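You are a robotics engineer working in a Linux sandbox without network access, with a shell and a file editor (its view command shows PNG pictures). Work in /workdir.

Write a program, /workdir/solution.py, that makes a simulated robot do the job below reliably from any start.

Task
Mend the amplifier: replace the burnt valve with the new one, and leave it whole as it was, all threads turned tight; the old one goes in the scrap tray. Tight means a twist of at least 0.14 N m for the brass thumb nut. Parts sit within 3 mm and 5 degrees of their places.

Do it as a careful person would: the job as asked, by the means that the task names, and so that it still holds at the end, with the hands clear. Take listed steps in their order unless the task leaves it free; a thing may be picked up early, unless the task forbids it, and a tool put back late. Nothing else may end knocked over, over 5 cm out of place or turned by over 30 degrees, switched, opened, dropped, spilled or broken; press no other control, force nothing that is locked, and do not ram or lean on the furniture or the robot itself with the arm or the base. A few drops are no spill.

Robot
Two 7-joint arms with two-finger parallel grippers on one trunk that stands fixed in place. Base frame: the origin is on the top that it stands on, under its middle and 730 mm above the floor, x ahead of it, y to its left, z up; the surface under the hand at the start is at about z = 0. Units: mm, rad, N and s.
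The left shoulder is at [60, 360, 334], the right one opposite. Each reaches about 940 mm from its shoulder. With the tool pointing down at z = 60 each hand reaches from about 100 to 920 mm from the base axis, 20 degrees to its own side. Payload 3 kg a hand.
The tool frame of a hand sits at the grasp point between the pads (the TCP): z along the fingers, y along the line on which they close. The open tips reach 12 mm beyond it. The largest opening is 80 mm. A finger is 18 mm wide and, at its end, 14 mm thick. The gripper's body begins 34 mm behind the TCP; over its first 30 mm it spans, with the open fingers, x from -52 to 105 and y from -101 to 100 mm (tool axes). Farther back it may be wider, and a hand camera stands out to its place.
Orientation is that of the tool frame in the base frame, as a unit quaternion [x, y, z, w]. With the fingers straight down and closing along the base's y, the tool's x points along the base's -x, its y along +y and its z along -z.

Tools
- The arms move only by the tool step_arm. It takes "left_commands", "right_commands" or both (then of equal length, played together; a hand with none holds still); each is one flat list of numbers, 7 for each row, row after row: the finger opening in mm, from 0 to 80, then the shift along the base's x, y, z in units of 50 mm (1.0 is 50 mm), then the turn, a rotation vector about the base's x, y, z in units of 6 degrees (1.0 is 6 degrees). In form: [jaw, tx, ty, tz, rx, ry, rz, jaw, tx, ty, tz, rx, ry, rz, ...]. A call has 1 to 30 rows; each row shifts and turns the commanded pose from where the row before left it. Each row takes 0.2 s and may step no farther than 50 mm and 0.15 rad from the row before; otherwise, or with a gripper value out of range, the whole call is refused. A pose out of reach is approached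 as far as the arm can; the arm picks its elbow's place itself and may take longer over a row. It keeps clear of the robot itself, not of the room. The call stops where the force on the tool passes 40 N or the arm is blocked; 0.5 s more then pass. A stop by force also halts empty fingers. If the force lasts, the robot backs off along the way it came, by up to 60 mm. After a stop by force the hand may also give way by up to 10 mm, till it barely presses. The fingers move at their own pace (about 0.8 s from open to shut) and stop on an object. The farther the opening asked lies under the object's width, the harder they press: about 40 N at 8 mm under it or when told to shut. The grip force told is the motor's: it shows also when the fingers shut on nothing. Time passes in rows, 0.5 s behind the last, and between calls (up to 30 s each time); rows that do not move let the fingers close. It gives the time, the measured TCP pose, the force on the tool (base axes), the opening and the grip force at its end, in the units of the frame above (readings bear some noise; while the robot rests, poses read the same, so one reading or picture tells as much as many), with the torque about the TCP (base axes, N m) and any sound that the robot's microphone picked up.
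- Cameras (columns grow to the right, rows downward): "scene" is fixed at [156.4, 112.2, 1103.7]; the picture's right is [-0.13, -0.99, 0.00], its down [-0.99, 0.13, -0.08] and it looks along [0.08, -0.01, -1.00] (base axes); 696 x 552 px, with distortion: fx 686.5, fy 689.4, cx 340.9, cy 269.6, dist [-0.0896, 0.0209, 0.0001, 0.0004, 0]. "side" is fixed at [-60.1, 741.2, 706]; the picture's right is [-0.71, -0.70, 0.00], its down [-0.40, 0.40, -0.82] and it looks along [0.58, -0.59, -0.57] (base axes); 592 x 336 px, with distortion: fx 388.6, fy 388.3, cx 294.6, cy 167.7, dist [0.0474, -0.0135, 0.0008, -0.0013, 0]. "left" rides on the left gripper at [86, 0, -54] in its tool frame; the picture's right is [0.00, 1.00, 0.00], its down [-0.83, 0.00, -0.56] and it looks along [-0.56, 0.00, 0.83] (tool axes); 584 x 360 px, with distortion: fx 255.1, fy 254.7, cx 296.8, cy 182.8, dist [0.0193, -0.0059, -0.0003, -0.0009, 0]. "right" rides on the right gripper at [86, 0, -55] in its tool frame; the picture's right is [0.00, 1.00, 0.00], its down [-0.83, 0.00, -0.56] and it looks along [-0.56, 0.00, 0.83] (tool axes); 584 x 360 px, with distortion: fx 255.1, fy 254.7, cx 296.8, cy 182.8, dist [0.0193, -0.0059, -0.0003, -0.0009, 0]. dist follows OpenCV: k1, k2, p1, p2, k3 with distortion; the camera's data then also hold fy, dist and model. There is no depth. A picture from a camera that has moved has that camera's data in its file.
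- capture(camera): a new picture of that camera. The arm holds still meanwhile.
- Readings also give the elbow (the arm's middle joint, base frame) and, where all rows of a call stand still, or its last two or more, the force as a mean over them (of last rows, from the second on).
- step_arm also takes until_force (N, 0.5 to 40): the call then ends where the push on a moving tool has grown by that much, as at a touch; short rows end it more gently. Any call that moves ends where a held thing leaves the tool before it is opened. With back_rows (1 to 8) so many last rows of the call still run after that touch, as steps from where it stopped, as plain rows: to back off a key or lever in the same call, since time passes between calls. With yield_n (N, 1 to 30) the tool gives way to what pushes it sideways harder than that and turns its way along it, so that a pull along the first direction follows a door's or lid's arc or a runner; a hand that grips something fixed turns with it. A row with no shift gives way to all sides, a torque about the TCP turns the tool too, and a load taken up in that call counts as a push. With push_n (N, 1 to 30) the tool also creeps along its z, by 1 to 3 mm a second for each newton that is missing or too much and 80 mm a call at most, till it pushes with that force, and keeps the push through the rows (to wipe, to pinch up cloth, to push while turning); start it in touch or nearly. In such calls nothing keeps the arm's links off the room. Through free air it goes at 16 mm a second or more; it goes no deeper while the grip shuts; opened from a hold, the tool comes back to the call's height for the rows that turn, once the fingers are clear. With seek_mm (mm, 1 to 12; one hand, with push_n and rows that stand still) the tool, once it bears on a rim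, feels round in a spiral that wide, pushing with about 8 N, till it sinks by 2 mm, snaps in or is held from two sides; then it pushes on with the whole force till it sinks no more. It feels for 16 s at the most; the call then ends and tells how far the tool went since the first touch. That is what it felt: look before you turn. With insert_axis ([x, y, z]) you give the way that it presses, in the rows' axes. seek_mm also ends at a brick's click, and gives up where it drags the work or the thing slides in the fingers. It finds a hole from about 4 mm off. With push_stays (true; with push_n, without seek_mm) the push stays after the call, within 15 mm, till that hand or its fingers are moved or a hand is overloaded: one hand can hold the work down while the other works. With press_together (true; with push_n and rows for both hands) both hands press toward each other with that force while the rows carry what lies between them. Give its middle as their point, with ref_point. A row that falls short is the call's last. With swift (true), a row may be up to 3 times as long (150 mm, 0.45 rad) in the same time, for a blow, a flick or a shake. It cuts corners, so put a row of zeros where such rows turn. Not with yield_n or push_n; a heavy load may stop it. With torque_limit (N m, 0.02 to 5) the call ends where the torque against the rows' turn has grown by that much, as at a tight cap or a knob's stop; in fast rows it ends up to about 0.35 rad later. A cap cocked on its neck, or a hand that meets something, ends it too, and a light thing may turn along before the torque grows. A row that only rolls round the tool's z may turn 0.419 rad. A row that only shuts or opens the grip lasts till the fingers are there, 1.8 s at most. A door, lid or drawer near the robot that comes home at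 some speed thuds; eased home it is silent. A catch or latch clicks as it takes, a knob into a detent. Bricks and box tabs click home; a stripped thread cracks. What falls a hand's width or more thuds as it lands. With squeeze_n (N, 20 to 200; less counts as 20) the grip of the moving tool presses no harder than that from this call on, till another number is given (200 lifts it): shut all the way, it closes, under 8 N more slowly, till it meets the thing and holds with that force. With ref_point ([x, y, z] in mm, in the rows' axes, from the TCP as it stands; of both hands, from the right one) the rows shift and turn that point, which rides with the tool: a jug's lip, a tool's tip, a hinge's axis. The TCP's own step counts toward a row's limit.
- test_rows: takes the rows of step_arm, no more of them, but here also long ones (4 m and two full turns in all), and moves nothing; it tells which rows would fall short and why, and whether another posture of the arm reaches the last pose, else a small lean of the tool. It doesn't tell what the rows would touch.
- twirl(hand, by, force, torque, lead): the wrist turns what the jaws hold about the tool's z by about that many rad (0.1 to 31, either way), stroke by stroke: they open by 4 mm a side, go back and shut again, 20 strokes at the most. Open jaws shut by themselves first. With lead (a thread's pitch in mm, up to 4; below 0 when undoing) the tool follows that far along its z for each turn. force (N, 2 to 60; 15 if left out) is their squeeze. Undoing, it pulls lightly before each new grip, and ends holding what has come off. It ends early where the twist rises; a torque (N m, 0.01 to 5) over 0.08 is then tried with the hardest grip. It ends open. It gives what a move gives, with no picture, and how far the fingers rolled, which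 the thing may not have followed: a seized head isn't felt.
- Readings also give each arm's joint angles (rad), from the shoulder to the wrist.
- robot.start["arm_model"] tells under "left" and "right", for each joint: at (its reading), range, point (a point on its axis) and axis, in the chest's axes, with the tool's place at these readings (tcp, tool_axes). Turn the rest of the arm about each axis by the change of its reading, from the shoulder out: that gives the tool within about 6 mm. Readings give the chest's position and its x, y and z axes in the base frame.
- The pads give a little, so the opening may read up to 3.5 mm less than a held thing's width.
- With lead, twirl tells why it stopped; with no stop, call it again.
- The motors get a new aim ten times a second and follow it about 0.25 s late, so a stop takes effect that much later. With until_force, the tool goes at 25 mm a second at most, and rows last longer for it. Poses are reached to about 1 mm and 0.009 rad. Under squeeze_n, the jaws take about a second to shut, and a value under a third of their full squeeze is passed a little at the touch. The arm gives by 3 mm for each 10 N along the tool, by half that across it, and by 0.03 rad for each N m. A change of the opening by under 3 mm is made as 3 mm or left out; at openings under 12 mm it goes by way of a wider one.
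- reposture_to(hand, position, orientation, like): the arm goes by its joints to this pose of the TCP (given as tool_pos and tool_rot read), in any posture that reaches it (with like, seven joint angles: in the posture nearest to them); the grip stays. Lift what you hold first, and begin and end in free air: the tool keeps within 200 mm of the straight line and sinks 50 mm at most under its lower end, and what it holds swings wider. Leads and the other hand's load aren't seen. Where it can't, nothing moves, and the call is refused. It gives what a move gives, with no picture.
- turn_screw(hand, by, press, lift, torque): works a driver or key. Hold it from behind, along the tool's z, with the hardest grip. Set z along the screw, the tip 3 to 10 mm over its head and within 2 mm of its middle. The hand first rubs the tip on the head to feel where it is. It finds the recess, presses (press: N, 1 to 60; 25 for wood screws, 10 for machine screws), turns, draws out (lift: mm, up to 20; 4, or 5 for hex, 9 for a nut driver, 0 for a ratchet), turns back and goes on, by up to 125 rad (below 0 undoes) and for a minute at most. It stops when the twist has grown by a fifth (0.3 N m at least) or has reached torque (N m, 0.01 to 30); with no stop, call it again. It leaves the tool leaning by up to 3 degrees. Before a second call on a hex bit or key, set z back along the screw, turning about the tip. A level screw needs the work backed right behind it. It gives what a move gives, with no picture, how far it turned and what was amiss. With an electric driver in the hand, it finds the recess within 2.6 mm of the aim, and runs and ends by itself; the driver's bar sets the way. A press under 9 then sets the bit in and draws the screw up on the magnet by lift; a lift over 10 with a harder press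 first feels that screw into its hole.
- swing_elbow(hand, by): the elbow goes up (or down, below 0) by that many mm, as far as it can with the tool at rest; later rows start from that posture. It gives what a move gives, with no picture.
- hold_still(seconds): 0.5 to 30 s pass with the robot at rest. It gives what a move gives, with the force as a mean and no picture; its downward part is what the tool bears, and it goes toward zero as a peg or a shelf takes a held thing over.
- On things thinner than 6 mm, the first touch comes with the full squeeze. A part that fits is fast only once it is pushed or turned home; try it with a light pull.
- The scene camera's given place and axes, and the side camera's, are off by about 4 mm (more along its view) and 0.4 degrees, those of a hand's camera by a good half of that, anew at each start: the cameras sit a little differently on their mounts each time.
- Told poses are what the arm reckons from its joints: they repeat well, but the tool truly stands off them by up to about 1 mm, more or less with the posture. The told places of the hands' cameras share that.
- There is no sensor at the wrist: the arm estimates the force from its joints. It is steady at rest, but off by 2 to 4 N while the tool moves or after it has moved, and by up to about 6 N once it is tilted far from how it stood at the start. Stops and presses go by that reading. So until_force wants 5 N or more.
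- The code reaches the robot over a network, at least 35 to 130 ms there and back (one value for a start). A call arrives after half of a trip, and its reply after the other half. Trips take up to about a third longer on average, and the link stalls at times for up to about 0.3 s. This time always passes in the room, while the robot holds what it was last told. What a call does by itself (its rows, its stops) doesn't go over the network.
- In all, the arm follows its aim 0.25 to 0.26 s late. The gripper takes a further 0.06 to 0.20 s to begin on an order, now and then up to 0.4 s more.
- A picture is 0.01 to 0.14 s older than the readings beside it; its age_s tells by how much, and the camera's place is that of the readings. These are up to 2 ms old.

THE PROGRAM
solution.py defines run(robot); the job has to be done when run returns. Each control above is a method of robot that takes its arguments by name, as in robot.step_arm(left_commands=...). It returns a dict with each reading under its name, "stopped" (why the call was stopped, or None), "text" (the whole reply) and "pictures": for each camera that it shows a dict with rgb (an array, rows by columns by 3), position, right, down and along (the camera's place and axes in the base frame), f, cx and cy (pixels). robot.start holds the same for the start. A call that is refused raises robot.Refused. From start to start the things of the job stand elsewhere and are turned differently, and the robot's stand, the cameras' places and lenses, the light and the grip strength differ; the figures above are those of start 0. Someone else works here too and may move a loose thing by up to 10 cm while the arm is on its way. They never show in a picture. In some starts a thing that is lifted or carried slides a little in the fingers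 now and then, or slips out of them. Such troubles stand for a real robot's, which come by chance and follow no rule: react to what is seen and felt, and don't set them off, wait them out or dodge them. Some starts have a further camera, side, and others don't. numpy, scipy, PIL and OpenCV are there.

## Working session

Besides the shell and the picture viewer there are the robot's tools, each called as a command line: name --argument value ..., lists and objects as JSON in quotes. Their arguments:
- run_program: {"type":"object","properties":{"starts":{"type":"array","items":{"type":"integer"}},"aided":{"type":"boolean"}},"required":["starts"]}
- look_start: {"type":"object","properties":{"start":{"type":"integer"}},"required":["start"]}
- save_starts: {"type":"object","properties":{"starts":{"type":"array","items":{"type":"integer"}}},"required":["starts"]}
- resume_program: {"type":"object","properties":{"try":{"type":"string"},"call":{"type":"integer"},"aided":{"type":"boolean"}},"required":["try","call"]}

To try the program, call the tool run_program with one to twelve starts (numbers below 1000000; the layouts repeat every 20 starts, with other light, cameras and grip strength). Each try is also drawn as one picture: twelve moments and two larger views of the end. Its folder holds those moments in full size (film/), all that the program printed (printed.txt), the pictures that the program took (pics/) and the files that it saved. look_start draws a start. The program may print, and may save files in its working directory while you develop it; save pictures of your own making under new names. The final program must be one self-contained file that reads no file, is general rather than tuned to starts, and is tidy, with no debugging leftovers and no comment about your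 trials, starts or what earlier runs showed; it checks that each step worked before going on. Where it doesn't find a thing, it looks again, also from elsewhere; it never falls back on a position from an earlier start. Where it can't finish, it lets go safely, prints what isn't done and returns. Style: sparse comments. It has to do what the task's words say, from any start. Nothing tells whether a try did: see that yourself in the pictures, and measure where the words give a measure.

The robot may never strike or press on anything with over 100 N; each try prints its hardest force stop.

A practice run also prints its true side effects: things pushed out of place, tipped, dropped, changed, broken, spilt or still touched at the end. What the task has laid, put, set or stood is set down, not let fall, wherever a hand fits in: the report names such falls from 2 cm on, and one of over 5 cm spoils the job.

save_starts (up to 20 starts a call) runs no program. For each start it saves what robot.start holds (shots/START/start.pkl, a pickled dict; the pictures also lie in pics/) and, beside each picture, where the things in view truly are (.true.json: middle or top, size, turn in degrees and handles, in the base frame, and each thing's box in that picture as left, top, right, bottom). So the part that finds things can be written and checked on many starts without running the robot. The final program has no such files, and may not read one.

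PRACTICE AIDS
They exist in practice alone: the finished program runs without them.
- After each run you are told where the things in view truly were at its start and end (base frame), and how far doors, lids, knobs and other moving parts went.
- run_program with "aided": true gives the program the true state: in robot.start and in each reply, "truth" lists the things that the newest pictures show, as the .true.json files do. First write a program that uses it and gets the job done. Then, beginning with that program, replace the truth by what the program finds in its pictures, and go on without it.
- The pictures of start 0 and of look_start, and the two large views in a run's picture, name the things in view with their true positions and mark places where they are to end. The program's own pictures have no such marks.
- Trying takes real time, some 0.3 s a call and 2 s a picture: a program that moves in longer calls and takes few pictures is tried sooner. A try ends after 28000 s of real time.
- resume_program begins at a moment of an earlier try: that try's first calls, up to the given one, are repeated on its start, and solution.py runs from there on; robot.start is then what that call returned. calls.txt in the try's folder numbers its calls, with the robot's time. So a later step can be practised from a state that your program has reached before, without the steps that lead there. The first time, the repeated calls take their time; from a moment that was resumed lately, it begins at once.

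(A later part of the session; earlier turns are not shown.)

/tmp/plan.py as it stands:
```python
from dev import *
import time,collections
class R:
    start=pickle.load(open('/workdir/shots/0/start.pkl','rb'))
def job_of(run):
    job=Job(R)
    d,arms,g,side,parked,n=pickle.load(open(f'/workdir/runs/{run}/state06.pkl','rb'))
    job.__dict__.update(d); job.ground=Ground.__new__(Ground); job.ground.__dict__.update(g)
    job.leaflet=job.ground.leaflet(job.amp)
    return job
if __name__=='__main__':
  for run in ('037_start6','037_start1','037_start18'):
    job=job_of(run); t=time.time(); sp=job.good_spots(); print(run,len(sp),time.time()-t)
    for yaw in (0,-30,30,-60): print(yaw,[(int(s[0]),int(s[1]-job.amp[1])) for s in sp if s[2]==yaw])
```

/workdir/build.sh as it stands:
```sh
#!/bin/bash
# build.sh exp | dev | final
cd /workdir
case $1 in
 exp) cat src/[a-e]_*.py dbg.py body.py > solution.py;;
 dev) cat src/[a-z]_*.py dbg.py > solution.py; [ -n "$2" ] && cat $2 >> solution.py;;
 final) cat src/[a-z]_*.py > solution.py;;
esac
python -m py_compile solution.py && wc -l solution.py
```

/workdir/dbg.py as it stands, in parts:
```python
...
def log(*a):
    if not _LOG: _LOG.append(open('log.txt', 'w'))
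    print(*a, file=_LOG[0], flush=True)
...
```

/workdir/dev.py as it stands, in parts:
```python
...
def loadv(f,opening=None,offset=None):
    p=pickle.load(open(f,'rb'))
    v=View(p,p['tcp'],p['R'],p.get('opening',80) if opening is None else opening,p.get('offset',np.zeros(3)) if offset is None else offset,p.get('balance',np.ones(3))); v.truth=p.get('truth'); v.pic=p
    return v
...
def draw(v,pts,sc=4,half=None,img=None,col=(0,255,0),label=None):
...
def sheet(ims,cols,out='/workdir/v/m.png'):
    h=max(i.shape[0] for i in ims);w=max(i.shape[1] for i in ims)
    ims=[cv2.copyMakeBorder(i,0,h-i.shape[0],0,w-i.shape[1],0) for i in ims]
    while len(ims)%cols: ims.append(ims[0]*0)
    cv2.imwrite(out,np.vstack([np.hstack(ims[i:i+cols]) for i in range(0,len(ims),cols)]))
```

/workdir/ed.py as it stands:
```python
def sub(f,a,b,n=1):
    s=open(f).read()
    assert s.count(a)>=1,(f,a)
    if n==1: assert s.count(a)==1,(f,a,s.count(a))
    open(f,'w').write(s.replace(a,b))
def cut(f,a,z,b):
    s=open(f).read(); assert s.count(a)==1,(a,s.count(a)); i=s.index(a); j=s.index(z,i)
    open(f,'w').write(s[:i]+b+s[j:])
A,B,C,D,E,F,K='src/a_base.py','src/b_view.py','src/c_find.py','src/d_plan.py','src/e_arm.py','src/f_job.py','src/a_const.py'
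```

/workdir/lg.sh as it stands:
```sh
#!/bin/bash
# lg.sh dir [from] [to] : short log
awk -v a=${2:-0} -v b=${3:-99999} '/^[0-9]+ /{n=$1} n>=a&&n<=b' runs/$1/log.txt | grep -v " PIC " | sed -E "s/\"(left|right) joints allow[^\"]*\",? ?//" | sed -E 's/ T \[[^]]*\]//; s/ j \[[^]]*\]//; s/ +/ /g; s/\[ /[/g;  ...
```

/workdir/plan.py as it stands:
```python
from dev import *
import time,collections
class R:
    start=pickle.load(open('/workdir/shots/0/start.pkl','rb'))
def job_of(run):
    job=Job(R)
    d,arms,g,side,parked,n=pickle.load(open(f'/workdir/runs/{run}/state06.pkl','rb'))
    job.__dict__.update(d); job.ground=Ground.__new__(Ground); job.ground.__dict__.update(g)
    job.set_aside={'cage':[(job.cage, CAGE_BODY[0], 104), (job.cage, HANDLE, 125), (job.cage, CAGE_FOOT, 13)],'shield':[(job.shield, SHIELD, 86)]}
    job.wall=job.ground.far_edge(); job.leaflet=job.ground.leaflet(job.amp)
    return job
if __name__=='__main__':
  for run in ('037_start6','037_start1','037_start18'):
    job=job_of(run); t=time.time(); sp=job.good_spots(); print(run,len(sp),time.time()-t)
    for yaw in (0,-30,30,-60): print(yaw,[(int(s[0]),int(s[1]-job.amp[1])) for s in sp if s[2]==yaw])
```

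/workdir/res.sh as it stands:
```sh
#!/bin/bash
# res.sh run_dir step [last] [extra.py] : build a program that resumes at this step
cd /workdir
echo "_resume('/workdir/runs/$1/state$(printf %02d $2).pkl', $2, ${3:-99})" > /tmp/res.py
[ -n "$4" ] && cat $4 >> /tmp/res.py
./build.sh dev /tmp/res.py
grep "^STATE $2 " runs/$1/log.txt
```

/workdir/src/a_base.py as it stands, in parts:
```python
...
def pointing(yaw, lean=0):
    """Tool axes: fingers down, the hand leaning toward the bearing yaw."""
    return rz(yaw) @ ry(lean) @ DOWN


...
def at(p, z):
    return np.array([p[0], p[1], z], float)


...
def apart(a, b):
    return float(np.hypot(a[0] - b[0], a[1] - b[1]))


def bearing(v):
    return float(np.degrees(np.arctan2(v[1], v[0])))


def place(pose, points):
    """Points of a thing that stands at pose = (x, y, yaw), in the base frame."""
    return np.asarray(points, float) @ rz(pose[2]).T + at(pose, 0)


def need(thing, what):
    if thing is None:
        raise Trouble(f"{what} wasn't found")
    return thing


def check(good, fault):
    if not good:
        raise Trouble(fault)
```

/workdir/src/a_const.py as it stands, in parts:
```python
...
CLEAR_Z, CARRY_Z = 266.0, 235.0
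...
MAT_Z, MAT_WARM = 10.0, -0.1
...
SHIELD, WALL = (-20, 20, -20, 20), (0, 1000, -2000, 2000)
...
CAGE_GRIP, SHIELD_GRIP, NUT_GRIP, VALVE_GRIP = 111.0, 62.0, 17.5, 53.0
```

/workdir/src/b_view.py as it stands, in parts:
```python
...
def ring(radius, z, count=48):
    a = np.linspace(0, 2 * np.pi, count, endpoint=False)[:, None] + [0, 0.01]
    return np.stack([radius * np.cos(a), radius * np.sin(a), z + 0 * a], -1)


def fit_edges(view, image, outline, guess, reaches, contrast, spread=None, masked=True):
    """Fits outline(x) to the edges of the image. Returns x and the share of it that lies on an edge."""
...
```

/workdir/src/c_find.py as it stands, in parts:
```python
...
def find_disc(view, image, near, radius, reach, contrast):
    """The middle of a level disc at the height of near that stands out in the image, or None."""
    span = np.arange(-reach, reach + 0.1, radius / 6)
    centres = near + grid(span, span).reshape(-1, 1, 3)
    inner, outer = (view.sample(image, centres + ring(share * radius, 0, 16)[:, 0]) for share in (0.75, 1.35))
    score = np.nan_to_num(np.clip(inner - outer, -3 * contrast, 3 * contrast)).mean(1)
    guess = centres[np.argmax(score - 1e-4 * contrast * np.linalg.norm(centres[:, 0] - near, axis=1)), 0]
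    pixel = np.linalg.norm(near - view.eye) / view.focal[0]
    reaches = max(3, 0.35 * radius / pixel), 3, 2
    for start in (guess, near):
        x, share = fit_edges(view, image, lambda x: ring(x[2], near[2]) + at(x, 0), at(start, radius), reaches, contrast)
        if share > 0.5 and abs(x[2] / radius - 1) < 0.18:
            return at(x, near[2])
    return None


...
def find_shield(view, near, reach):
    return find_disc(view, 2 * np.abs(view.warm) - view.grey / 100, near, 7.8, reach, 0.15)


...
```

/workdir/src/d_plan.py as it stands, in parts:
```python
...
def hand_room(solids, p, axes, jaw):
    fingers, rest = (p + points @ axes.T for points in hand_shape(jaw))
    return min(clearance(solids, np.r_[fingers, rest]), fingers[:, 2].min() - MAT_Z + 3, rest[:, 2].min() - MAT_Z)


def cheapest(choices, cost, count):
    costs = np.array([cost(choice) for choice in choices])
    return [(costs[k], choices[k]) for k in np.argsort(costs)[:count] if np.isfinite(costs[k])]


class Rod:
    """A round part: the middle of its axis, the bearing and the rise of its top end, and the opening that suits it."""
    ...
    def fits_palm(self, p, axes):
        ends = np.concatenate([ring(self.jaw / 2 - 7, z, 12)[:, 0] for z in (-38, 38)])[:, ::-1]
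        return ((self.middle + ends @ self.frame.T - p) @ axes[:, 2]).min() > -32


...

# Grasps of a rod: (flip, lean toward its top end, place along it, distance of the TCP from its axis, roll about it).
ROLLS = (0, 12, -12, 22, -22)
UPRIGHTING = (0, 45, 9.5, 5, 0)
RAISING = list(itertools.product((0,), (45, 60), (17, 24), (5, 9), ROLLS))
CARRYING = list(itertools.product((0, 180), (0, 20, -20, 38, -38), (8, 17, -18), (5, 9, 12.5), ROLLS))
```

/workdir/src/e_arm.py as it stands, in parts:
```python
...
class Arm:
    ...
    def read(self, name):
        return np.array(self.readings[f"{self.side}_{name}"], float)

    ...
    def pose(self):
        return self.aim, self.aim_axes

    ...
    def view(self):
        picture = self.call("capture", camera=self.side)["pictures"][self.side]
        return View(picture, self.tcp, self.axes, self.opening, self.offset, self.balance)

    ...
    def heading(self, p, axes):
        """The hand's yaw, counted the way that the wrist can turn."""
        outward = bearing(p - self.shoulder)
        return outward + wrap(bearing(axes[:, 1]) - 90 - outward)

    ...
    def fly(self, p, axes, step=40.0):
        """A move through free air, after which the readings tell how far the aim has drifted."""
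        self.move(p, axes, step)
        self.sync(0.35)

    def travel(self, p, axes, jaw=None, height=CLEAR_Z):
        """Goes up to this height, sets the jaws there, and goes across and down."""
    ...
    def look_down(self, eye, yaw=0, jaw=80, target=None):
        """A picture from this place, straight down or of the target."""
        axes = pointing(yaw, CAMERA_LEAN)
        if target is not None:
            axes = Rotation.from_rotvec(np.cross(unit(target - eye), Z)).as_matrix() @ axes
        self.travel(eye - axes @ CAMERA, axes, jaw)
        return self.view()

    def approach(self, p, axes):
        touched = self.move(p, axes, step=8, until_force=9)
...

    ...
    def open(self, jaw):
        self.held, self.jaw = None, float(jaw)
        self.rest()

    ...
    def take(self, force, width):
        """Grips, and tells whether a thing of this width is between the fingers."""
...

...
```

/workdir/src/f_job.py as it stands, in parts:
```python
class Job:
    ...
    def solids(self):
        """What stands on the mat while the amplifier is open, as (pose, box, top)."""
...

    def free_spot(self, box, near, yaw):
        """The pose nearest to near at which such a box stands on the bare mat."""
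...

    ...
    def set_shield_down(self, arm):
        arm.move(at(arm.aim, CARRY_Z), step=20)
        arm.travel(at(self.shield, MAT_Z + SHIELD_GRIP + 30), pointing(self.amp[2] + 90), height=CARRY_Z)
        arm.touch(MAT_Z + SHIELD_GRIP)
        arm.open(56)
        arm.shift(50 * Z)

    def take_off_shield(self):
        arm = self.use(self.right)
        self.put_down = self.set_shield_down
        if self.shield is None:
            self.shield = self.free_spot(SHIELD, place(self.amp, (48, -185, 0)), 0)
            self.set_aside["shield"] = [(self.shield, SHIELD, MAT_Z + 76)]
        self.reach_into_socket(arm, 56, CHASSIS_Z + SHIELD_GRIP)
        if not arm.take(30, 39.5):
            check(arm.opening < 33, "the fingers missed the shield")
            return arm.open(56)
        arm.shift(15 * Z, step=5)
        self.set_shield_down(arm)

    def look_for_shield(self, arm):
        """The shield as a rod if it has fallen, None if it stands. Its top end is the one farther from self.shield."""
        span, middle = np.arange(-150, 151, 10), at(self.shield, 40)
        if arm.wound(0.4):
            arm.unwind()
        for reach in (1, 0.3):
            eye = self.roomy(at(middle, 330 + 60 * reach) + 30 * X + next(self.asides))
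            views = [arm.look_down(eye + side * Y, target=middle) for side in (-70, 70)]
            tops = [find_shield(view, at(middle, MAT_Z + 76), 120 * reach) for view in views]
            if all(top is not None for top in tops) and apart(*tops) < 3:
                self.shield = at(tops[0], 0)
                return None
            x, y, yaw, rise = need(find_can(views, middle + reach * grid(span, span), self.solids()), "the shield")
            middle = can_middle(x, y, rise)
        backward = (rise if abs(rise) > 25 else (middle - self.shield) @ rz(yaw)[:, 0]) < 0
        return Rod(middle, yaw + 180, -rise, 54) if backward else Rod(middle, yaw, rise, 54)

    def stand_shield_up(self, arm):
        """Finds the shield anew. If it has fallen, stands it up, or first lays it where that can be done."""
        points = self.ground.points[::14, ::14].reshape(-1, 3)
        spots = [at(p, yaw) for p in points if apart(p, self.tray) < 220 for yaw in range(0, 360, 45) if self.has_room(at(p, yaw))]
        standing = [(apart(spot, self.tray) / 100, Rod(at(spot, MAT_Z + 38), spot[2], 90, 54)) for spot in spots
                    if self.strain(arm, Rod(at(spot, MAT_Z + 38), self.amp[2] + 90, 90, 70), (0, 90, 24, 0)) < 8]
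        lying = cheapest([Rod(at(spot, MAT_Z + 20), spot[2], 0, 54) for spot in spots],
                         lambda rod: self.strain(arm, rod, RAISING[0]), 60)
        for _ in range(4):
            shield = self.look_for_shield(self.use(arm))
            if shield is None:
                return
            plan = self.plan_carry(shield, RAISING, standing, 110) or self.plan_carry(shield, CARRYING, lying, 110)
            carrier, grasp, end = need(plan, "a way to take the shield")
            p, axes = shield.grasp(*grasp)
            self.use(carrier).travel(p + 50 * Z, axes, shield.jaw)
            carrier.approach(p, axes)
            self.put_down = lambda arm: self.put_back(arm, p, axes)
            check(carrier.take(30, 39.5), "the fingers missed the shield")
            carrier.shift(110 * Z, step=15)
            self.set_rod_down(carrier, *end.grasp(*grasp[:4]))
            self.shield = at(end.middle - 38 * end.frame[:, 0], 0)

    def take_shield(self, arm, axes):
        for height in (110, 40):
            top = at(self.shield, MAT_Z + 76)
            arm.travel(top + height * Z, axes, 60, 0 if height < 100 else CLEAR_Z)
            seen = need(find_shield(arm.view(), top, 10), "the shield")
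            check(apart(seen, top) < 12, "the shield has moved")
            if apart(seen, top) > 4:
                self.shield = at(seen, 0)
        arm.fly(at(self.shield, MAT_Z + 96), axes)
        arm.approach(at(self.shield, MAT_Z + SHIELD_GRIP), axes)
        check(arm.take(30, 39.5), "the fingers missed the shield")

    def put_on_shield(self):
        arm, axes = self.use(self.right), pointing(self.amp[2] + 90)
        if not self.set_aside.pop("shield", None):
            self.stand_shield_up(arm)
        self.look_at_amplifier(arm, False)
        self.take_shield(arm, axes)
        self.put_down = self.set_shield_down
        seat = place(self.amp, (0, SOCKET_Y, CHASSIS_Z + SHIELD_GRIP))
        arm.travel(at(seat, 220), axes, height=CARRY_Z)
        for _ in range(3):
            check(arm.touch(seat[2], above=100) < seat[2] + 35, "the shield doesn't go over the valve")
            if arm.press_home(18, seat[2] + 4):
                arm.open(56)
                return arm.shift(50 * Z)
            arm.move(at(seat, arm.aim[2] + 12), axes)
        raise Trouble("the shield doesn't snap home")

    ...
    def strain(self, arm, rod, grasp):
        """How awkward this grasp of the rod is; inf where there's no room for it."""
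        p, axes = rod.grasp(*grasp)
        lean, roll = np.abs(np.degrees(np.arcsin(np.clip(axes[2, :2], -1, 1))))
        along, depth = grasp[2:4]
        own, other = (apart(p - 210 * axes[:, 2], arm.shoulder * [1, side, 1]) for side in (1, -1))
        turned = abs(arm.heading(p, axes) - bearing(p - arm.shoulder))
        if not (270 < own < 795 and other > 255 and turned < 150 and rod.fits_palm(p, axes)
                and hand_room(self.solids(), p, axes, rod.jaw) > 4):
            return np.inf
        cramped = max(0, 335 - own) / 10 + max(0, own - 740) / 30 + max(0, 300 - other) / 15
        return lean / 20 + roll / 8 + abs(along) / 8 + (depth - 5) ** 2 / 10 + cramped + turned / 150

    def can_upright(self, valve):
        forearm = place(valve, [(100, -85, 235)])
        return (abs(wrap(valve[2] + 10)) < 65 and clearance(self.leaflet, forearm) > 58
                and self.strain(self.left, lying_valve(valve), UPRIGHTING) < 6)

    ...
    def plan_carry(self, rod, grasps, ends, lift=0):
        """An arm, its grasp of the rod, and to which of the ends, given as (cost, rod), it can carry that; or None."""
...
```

```bash
cd /workdir && python - <<'E'
from ed import *
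sub(D, '''# Grasps of a rod''', '''def standing_shield(pose, jaw=48):
    return Rod(at(pose, MAT_Z + 38), pose[2], 90, jaw)


# Grasps of a rod''')
sub(D, "UPRIGHTING = (0, 45, 9.5, 5, 0)\n", "UPRIGHTING, FROM_ABOVE = (0, 45, 9.5, 5, 0), (0, 90, 24, 0, 0)\n")
s=open(D).read().rstrip('\n')
s+='\nEXTRICATING = list(itertools.product((0, 180), (0, 20, -20, 38, -38), (8, -8, 18, -18, 28, -28), (5, 9, 12.5, 16), ROLLS))\n'
open(D,'w').write(s)
cut(F, "        own, other = (apart(", "    def can_upright", '''        own, other = (apart(p - 210 * axes[:, 2], arm.shoulder * [1, side, 1]) for side in (1, -1))
        turned = abs(arm.heading(p, axes) - bearing(p - arm.shoulder))
        if not (270 < own < 795 and other > 255 and turned < 150 and rod.fits_palm(p, axes)):
            return np.inf
        room = hand_room(self.solids(), p, axes, rod.jaw)
        cramped = max(0, 335 - own) / 10 + max(0, own - 740) / 30 + max(0, 300 - other) / 15 + 3 * max(0, 4 - room)
        return lean / 20 + roll / 8 + abs(along) / 8 + (depth - 5) ** 2 / 10 + cramped + turned / 150 if room > 0 else np.inf

''')
sub(F, '''        arm.travel(at(self.shield, MAT_Z + SHIELD_GRIP + 30), pointing(self.amp[2] + 90), height=CARRY_Z)''',
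       '''        arm.travel(at(self.shield, MAT_Z + SHIELD_GRIP + 30), pointing(self.shield[2]), height=CARRY_Z)''')
sub(F, "self.free_spot(SHIELD, place(self.amp, (48, -185, 0)), 0)", "self.free_spot(SHIELD, place(self.amp, (48, -185, 0)), self.amp[2] + 90)")
sub(F, "return Rod(middle, yaw + 180, -rise, 54) if backward else Rod(middle, yaw, rise, 54)", "return Rod(middle, yaw + 180, -rise, 48) if backward else Rod(middle, yaw, rise, 48)")
cut(F, "        standing = [(apart(spot, self.tray) / 100", "        for _ in range(4):\n            shield =", '''        standing = [(apart(spot, self.tray) / 100, standing_shield(spot, 54)) for spot in spots
                    if self.strain(arm, standing_shield(at(spot, self.amp[2] + 90), 70), FROM_ABOVE) < 8]
        lying = cheapest([Rod(at(spot, MAT_Z + 20), spot[2], 0, 54) for spot in spots],
                         lambda rod: self.strain(arm, rod, RAISING[0]), 60)
''')
sub(F, "self.plan_carry(shield, CARRYING, lying, 110)", "self.plan_carry(shield, EXTRICATING, lying, 110)")
cut(F, "    def take_shield(self, arm, axes):", "    def put_on_shield", '''    def take_shield(self, arm):
        poses = [at(self.shield, self.amp[2] + 90 + aside) for aside in range(-180, 180, 15)]
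        ways = cheapest(poses, lambda pose: self.strain(arm, standing_shield(pose, 56), FROM_ABOVE)
                        + abs(pose[2] - self.amp[2] - 90) / 45, 1)
        check(ways, "there's no room to take the shield")
        self.shield = ways[0][1]
        axes = pointing(self.shield[2])
        for height in (110, 40):
            top = at(self.shield, MAT_Z + 76)
            arm.travel(top + height * Z, axes, 56, 0 if height < 100 else CLEAR_Z)
            seen = need(find_shield(arm.view(), top, 10), "the shield")
            check(apart(seen, top) < 12, "the shield has moved")
            if apart(seen, top) > 4:
                self.shield = at(seen, self.shield[2])
        arm.fly(at(self.shield, MAT_Z + 96), axes)
        arm.approach(at(self.shield, MAT_Z + SHIELD_GRIP), axes)
        check(arm.take(30, 39.5), "the fingers missed the shield")

''')
sub(F, "self.take_shield(arm, axes)", "self.take_shield(arm)")
E
cat > /tmp/b.py <<'E'
from plan import *
for run in ('054_start148','054_start141','054_start149'):
  self=job_of(run); self.set_aside.pop('shield'); arm=self.right; y0=self.amp[1]
  for x,y in ((402,y0-185),(360,y0-187),(323,y0-190),(300,y0-185),(460,y0-185),(402,y0-167),(500,y0-220)):
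    self.shield=np.array([x,y,0.])
    poses = [at(self.shield, self.amp[2] + 90 + aside) for aside in range(-180, 180, 15)]
    ways = cheapest(poses, lambda pose: self.strain(arm, standing_shield(pose, 56), FROM_ABOVE) + abs(pose[2] - self.amp[2] - 90) / 45, 3)
    print(run,x,round(y-y0),[(round(c,1),round(p[2])) for c,p in ways])
E
python /tmp/b.py; ./res.sh 054_start141 7 9; grep "^STATE 7" runs/054_start148/log.txt
```

```text
054_start148 402 -185 [(np.float64(5.9), 90), (np.float64(6.1), 75), (np.float64(6.3), 105)]
054_start148 360 -187 [(np.float64(11.9), 90), (np.float64(12.1), 75), (np.float64(12.3), 105)]
054_start148 323 -190 [(np.float64(12.3), 180), (np.float64(14.4), 150), (np.float64(14.9), 165)]
054_start148 300 -185 []
054_start148 460 -185 [(np.float64(5.9), 90), (np.float64(6.4), 60), (np.float64(6.8), 120)]
054_start148 402 -167 [(np.float64(5.9), 90), (np.float64(10.3), -90), (np.float64(10.8), 75)]
054_start148 500 -220 [(np.float64(6.9), 30), (np.float64(7.2), 15), (np.float64(7.6), 0)]
054_start141 402 -185 [(np.float64(5.9), 90), (np.float64(6.1), 75), (np.float64(6.3), 105)]
054_start141 360 -187 [(np.float64(6.5), 45), (np.float64(11.8), 90), (np.float64(12.1), 75)]
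054_start141 323 -190 [(np.float64(11.5), 180), (np.float64(14.0), 165), (np.float64(14.2), -15)]
054_start141 300 -185 [(np.float64(13.8), 0), (np.float64(17.8), 195)]
054_start141 460 -185 [(np.float64(5.9), 90), (np.float64(7.2), 135), (np.float64(9.0), -45)]
054_start141 402 -167 [(np.float64(5.8), 90), (np.float64(10.4), -90), (np.float64(10.6), 75)]
054_start141 500 -220 [(np.float64(6.9), 30), (np.float64(7.2), 15), (np.float64(7.7), 0)]
054_start149 402 -185 [(np.float64(5.8), 90), (np.float64(6.1), 75), (np.float64(6.3), 105)]
054_start149 360 -187 [(np.float64(6.3), 60), (np.float64(6.5), 45), (np.float64(11.8), 90)]
054_start149 323 -190 [(np.float64(11.1), 0), (np.float64(11.6), 180), (np.float64(12.2), 60)]
054_start149 300 -185 [(np.float64(13.4), 15), (np.float64(13.8), 0), (np.float64(14.8), 195)]
054_start149 460 -185 [(np.float64(5.9), 90), (np.float64(7.2), 135), (np.float64(7.6), 150)]
054_start149 402 -167 [(np.float64(5.8), 90), (np.float64(10.3), 75), (np.float64(10.4), -90)]
054_start149 500 -220 [(np.float64(6.8), 30), (np.float64(7.3), 15), (np.float64(7.7), 0)]
1585 solution.py
STATE 7 call 288
STATE 7 call 291
```

resume_program --try "054_start141" --call 288 --aided true

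```text
start 141: the program ran to its end; ended at 718 s after 163 calls; force stops 0; side effects: none; picture: runs/055_start141/film.png
truly, at the start (base frame, mm): valve cage middle [352.0, 75.0, 117.0], turned -90.0 degrees; new valve middle [261.0, 184.0, 25.0], turned -173.0 degrees; output valve middle [352.0, 75.0, 93.0], turned -90.0 degrees; rectifier valve middle [352.0, 19.0, 90.0], turned -90.0 degrees; valve shield middle [352.0, 131.0, 98.0], turned -90.0 degrees; brass thumb nut middle [352.0, 199.0, 70.0], turned -90.0 degrees; brass thumb nut middle [352.0, -49.0, 70.0], turned -90.0 degrees; scrap tray top [439.0, -215.0, 14.0], turned -90.0 degrees; scrap tray middle [439.0, -215.0, 24.0], turned -90.0 degrees; leaflet middle [604.0, 75.0, 143.0], turned -90.0 degrees
truly, at the end (base frame, mm): valve cage middle [352.0, 75.0, 117.0], turned -90.0 degrees; new valve middle [353.0, 130.0, 88.0], turned -89.0 degrees; output valve middle [352.0, 75.0, 93.0], turned -90.0 degrees; rectifier valve middle [352.0, 19.0, 90.0], turned -90.0 degrees; valve shield middle [353.0, 131.0, 98.0], turned -90.0 degrees; brass thumb nut middle [382.0, 206.0, 67.0], turned -16.0 degrees; brass thumb nut middle [383.0, -60.0, 67.0], turned 75.0 degrees; burnt valve middle [430.0, -219.0, 28.0], turned -151.0 degrees; scrap tray top [440.0, -215.0, 14.0], turned -90.0 degrees
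! 297 ['put_on_shield', 'take_shield'] the shield wasn't found
! 361 ['put_on_shield', 'stand_shield_up'] the shield wasn't found
! 367 ['put_on_shield', 'stand_shield_up'] the shield wasn't found
! 373 ['put_on_shield', 'stand_shield_up'] the shield wasn't found
! 379 ['put_on_shield', 'stand_shield_up'] the shield wasn't found
! 385 ['put_on_shield', 'stand_shield_up'] the shield wasn't found
! 425 ['put_on_cage'] a part slipped out of the hand
```

```bash
cd /workdir && W=200 ./lg.sh 055_start141 310 425 | grep -v "look_down/travel\|unwind/\|recover" | cut -c1-200 | head -90
```

```text
 = find_shield None <- ['[464.5 -108.75 86.]']
 = find_shield None <- ['[464.5 -108.75 86.]']
 = find_can [463.75 -108.25 146.75 0.] <- []
314 490.9 r plan_carry/park/fly at [379.6 -520.2 440.2] F [1.8 -0.1 -0.1] op 79.6 0.1 
 = plan_carry None <- []
 = reaches True <- []
 = plan_carry (<<run_path>.Arm object at 0x7fe519fba710>, (0, 0, -8, 5, 0), <<run_path>.Rod object at 0x7fe5197e3bf0>) <- []
316 498.2 r stand_shield_up/travel/fly at [456.8 -104.9 266.4] F [1.4 -0.1 0.1] op 47.9 0.2 
317 499.8 r stand_shield_up/travel/fly at [456.4 -104.3 85.6] F [1. 0. 0.6] op 47.9 0.1 
318 502.7 r put_on_shield/stand_shield_up/approach {'until_force': 9} at [458. -104.8 37.] F [1.1 -0.6 6.2] op 47.7 0.0 
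319 504.4 r stand_shield_up/take/grip {'squeeze_n': 30} at [458.6 -103.9 37.7] F [3.8 2.6 3.9] op 39.1 26.3 
320 506.6 r attempt/put_on_shield/stand_shield_up at [457.1 -105. 145.3] F [1.8 1.3 1.4] op 39.1 26.0 
321 507.7 r stand_shield_up/set_rod_down/fly at [456.9 -104.6 190.3] F [0.9 -1.5 0.4] op 39.1 25.6 
322 510.7 r stand_shield_up/set_rod_down/fly at [576.3 -255.7 190.6] F [0.3 0.7 0.] op 39.1 25.9 
323 512.5 r stand_shield_up/set_rod_down/fly at [576.2 -255.9 59.6] F [1.3 -0.2 0.] op 39.1 25.6 
324 513.3 r set_rod_down/g/touch at [576.4 -255.8 59.5] F [1.4 -1.2 0.3] op 39.1 26.1 
325 515.2 r set_rod_down/g/touch {'until_force': 5.5} at [577.2 -256.5 37.7] F [0. -0.2 2.5] op 39.1 26.1 ['stop 6 : the force on the tool changed by as much as was asked; the commanded pose now l']
326 516.0 r set_rod_down/g/touch at [576.3 -255.7 37.4] F [0.2 -1.7 4.] op 39.1 25.9 
327 516.8 r set_rod_down/g/touch at [576.2 -255.5 37.5] F [0.1 -0.4 2.1] op 39.1 25.4 
 = touch 37.5 <- []
328 517.8 r stand_shield_up/set_rod_down/open at [576.2 -255.6 37.4] F [0.1 -0.7 1.6] op 56.0 0.0 
329 518.9 r put_on_shield/stand_shield_up/set_rod_down at [576.1 -255.6 97.5] F [2. -1.9 -0.8] op 56.0 0.1 
 TRUTH [('output valve', [352.0, 75.0, 93.0], -90.0, 0), ('rectifier valve', [352.0, 19.0, 90.0], -90.0, 0), ('valve shield', [576.0, -263.0, 30.0], -90.0, 90), ('brass thumb nutR', [383.0, -60.0, 67.
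 = find_shield None <- ['[576. -226. 86.]']
 = find_shield None <- ['[576. -226. 86.]']
 = find_can [576.75 -265.75 89.75 0.] <- []
 = find_shield None <- ['[576.75 -265.75 86.]']
 = find_shield None <- ['[576.75 -265.75 86.]']
 = find_can [576.75 -266. 90.12 0.] <- []
340 536.0 r plan_carry/park/fly at [379.9 -520.2 440.2] F [0.7 1. 1.4] op 80.0 0.1 
 = reaches True <- []
 = plan_carry (<<run_path>.Arm object at 0x7fe519fba710>, (0, 45, 17, 5, 0), <<run_path>.Rod object at 0x7fe5197b6570>) <- []
342 540.6 r stand_shield_up/travel/fly at [577.6 -285.7 265.8] F [0.5 -0.2 -2.] op 48.1 0.1 
343 542.3 r stand_shield_up/travel/fly at [576.8 -286.6 83.6] F [1.1 -0.9 -2.1] op 48.1 0.0 
344 544.9 r put_on_shield/stand_shield_up/approach {'until_force': 9} at [577.2 -286.3 34.3] F [0.5 -0.1 -1.1] op 48.1 0.1 
345 546.4 r stand_shield_up/take/grip {'squeeze_n': 30} at [577.1 -286.3 34.3] F [0.6 0.1 -1.3] op 39.3 26.8 
346 548.8 r attempt/put_on_shield/stand_shield_up at [577.1 -286.4 144.9] F [0.5 -0.1 -1.3] op 39.3 26.3 
347 550.0 r stand_shield_up/set_rod_down/fly at [576.5 -286.9 211.3] F [1.6 0.9 -2.1] op 39.3 26.9 
348 553.5 r stand_shield_up/set_rod_down/fly at [563.6 -248.5 211.9] F [-0.4 0.7 0.6] op 39.3 26.6 
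349 557.0 r stand_shield_up/set_rod_down/fly at [547.9 -210.9 211.6] F [1.9 0.4 -1.2] op 39.3 26.0 
350 558.5 r stand_shield_up/set_rod_down/fly at [547.5 -211.5 93.] F [1.6 -0.2 -0.6] op 39.3 26.6 
351 559.3 r set_rod_down/g/touch at [547.3 -211.5 93.2] F [1.5 0.2 -0.6] op 39.3 26.3 
352 561.1 r set_rod_down/g/touch {'until_force': 5.5} at [547.5 -211.3 72.] F [0.9 -1.2 -0.1] op 39.3 26.7 ['stop 6 : the force on the tool changed by as much as was asked; the commanded pose now l']
353 562.0 r set_rod_down/g/touch at [547.5 -211.3 72.] F [0.5 -1. 2.1] op 39.3 26.7 
354 562.8 r set_rod_down/g/touch at [547.5 -211.3 72.] F [0.8 -0.6 -0.6] op 39.3 26.4 
 = touch 72.0 <- []
355 563.8 r stand_shield_up/set_rod_down/open at [547.4 -211.3 71.9] F [0.6 -0.6 -1.2] op 56.2 0.2 
356 565.0 r put_on_shield/stand_shield_up/set_rod_down at [547.5 -211.5 132.4] F [0.5 1.1 -1.1] op 56.2 0.1 
 TRUTH [('valve shield', [548.0, -207.0, 48.0], -89.0, 0)]
 = find_shield None <- ['[548. -208. 86.]']
 = find_shield [548.12 -208.1 86.] <- ['[548. -208. 86.]']
 = find_can None <- []
!!! TROUBLE ("the shield wasn't found",) ['attempt', 'put_on_shield', 'stand_shield_up', 'look_for_shield', 'need']
 = find_shield None <- ['[548. -208. 86.]']
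 = find_shield [547.95 -208.28 86.] <- ['[548. -208. 86.]']
 = find_can None <- []
!!! TROUBLE ("the shield wasn't found",) ['attempt', 'put_on_shield', 'stand_shield_up', 'look_for_shield', 'need']
 = find_shield None <- ['[548. -208. 86.]']
 = find_shield [548.1 -208.28 86.] <- ['[548. -208. 86.]']
 = find_can None <- []
!!! TROUBLE ("the shield wasn't found",) ['attempt', 'put_on_shield', 'stand_shield_up', 'look_for_shield', 'need']
 = find_shield None <- ['[548. -208. 86.]']
 = find_shield [547.94 -208.21 86.] <- ['[548. -208. 86.]']
 = find_can None <- []
!!! TROUBLE ("the shield wasn't found",) ['attempt', 'put_on_shield', 'stand_shield_up', 'look_for_shield', 'need']
 = find_shield None <- ['[548. -208. 86.]']
 = find_shield [547.52 -208.31 86.] <- ['[548. -208. 86.]']
 = find_can None <- []
!!! TROUBLE ("the shield wasn't found",) ['attempt', 'put_on_shield', 'stand_shield_up', 'look_for_shield', 'need']
 = find_shield [547.57 -208.29 86.] <- ['[548. -208. 86.]']
 = find_shield [547.62 -208.31 86.] <- ['[548. -208. 86.]']
 = fit_chassis [352.82 73.99 -0.03] <- ['[353.11 74.34 -0.06]']
394 621.7 r take_shield/travel/fly at [547.4 -208.2 266.2] F [2. -0.9 1.7] op 56.2 0.0 
395 622.9 r take_shield/travel/fly at [547.3 -207.8 196.7] F [0.9 0.4 0.5] op 56.2 0.1 
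 = find_shield [549.74 -206.55 86.] <- ['[547.57 -208.29 86.]']
397 624.1 r take_shield/travel/fly at [547.4 -207.9 126.1] F [0.5 0.7 0.9] op 56.2 0.0 
 = find_shield [549.55 -206.7 86.] <- ['[547.57 -208.29 86.]']
399 625.1 r put_on_shield/take_shield/fly at [547.1 -207.8 106.6] F [-1.4 -0.1 2.9] op 56.2 0.0 
400 627.1 r put_on_shield/take_shield/approach {'until_force': 9} at [547.1 -208. 72.] F [1. 0.3 1.9] op 56.2 0.0 
401 629.0 r take_shield/take/grip {'squeeze_n': 30} at [547. -208. 71.9] F [1. 0.6 2.1] op 39.3 26.7 
402 630.8 r put_on_shield/travel/fly at [547. -208.6 236.1] F [0.9 0.4 -1.5] op 39.3 25.6 
403 634.2 r put_on_shield/travel/fly at [352.3 130.7 235.3] F [0.3 0.3 1.1] op 39.3 25.8 
404 635.1 r put_on_shield/travel/fly at [352.3 131. 220.8] F [0.2 0.3 1.9] op 39.3 26.3 
405 639.7 r put_on_shield/g/touch {'until_force': 5.5} at [353.5 130.8 128.5] F [1.5 0.5 -0.7] op 39.3 26.0 ['stop 20 : the force on the tool changed by as much as was asked; the commanded pose now ']
406 640.5 r put_on_shield/g/touch at [352.6 131.1 127.3] F [1.1 0.4 -0.1] op 39.3 26.3 
407 641.8 r put_on_shield/g/touch {'until_force': 5.5} at [352.8 130.7 123.1] F [0.1 -1.3 3.2] op 39.3 26.1 ['stop 3 : the force on the tool changed by as much as was asked; the commanded pose now l']
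 = touch 123.1 <- []
408 643.2 r attempt/put_on_shield/press_home {'push_n': 10} at [352.9 131.1 122.8] F [-1.6 -3.8 11.3] op 39.3 26.1 
409 644.6 r attempt/put_on_shield/press_home {'push_n': 10.799999999999999} at [352.8 131.2 122.8] F [-1.6 -3.7 11.7] op 39.3 25.9 
410 646.0 r attempt/put_on_shield/press_home {'push_n': 14.4} at [352.6 130.1 121.8] F [-2.1 -6.7 13.6] op 39.3 26.0 ['heard: snap']
```

```bash
cd /workdir && cat > /tmp/a.py <<'E'
from dev import *
ims=[]
fs=[f for f in sorted(glob.glob('runs/055_start141/p03[5-9]*look_down.pkl'))][:12]
for fn in fs:
    v=loadv(fn); near=np.array([548,-208,86.])
    im=2*np.abs(v.warm)-v.grey/100
    x,share=fit_edges(v,im,lambda x: ring(x[2],near[2])+at(x,0),at(near,7.8),(3,3,2),0.15)
    print(fn[-24:],v.eye,find_shield(v,near,120),x,share)
    ims.append(draw(v,ring(7.8,near[2],12)[:,0]+at(near,0),3,40,label=fn[-22:-14]))
sheet(ims,4)
E
python /tmp/a.py
```

```text
41/p0359_r_look_down.pkl [ 462.97 -279.21  385.75] None [ 547.71 -208.01    6.26] 1.0
41/p0361_r_look_down.pkl [ 462.75 -140.3   387.41] [ 548.12 -208.1    86.  ] [ 548.11 -208.1     6.71] 1.0
41/p0365_r_look_down.pkl [ 463.36 -280.    386.14] None [ 547.73 -208.      6.27] 1.0
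41/p0367_r_look_down.pkl [ 462.74 -140.5   387.11] [ 547.95 -208.28   86.  ] [ 547.95 -208.27    6.64] 1.0
41/p0371_r_look_down.pkl [ 463.47 -279.49  385.93] None [ 547.59 -207.73    6.27] 1.0
41/p0373_r_look_down.pkl [ 463.22 -140.12  387.42] [ 548.1  -208.28   86.  ] [ 548.07 -208.28    6.8 ] 1.0
41/p0377_r_look_down.pkl [ 463.17 -279.28  386.23] None [ 547.49 -208.05    6.2 ] 1.0
41/p0379_r_look_down.pkl [ 462.73 -141.59  387.59] [ 547.94 -208.21   86.  ] [ 547.94 -208.21    6.69] 1.0
41/p0383_r_look_down.pkl [ 463.06 -239.8   386.72] None [ 547.27 -208.03    6.32] 1.0
41/p0385_r_look_down.pkl [463.27 -99.76 387.02] [ 547.52 -208.31   86.  ] [ 547.52 -208.31    6.76] 1.0
41/p0389_r_look_down.pkl [ 463.46 -241.08  385.51] [ 547.57 -208.29   86.  ] [ 547.58 -208.29    6.56] 1.0
41/p0391_r_look_down.pkl [ 462.46 -101.54  387.19] [ 547.62 -208.31   86.  ] [ 547.67 -208.29    6.98] 1.0
```

```bash
cd /workdir && python - <<'E'
from ed import *
sub(C, "abs(x[2] / radius - 1) < 0.18:", "abs(x[2] - radius) < 0.16 * radius + 0.8 * pixel:")
E
./res.sh 054_start148 7 8
```

```text
1585 solution.py
STATE 7 call 291
```

resume_program --try "054_start148" --call 291 --aided true

```text
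start 148: the program ran to its end; ended at 504 s after 39 calls; force stops 0; side effects: none; picture: runs/056_start148/film.png
truly, at the start (base frame, mm): valve cage middle [352.0, 25.0, 117.0], turned -90.0 degrees; new valve middle [358.0, 267.0, 25.0], turned -133.0 degrees; output valve middle [352.0, 25.0, 93.0], turned -90.0 degrees; rectifier valve middle [353.0, -31.0, 90.0], turned -90.0 degrees; valve shield middle [352.0, 81.0, 98.0], turned -90.0 degrees; brass thumb nut middle [352.0, 149.0, 70.0], turned -90.0 degrees; brass thumb nut middle [353.0, -99.0, 70.0], turned -90.0 degrees; scrap tray top [440.0, -265.0, 14.0], turned -90.0 degrees; leaflet middle [604.0, 25.0, 143.0], turned -90.0 degrees; amplifier chassis middle [385.0, 25.0, 66.0], turned -90.0 degrees; blue job board middle [440.0, 25.0, 13.0], turned -90.0 degrees; scrap tray middle [440.0, -265.0, 24.0], turned -90.0 degrees
truly, at the end (base frame, mm): valve cage middle [244.0, -165.0, 67.0], turned -90.0 degrees; new valve middle [354.0, 81.0, 88.0], turned -90.0 degrees; output valve middle [353.0, 25.0, 93.0], turned -90.0 degrees; rectifier valve middle [353.0, -31.0, 90.0], turned -90.0 degrees; valve shield middle [353.0, 81.0, 98.0], turned 180.0 degrees; brass thumb nut middle [384.0, 153.0, 67.0], turned -145.0 degrees; brass thumb nut middle [382.0, -109.0, 67.0], turned 147.0 degrees; burnt valve middle [433.0, -268.0, 28.0], turned -158.0 degrees; scrap tray top [440.0, -265.0, 14.0], turned -90.0 degrees
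! 302 ['put_on_shield', 'take_shield'] the shield wasn't found
```

```bash
cd /workdir && ./build.sh dev && cp -r src src_056 && cat > chk.py <<'E'
import re,sys,glob,ast
for d in sorted(glob.glob(f'runs/{sys.argv[1]}_*'),key=lambda s:int(s.split('start')[1])):
    L=open(d+'/log.txt').read()
    print(d[5:], {w:len(re.findall(w,L)) for w in ('leant','crack','thud','passed its limit','out of reach','blocked','TROUBLE') if w in L})
E
```

```text
1584 solution.py
```

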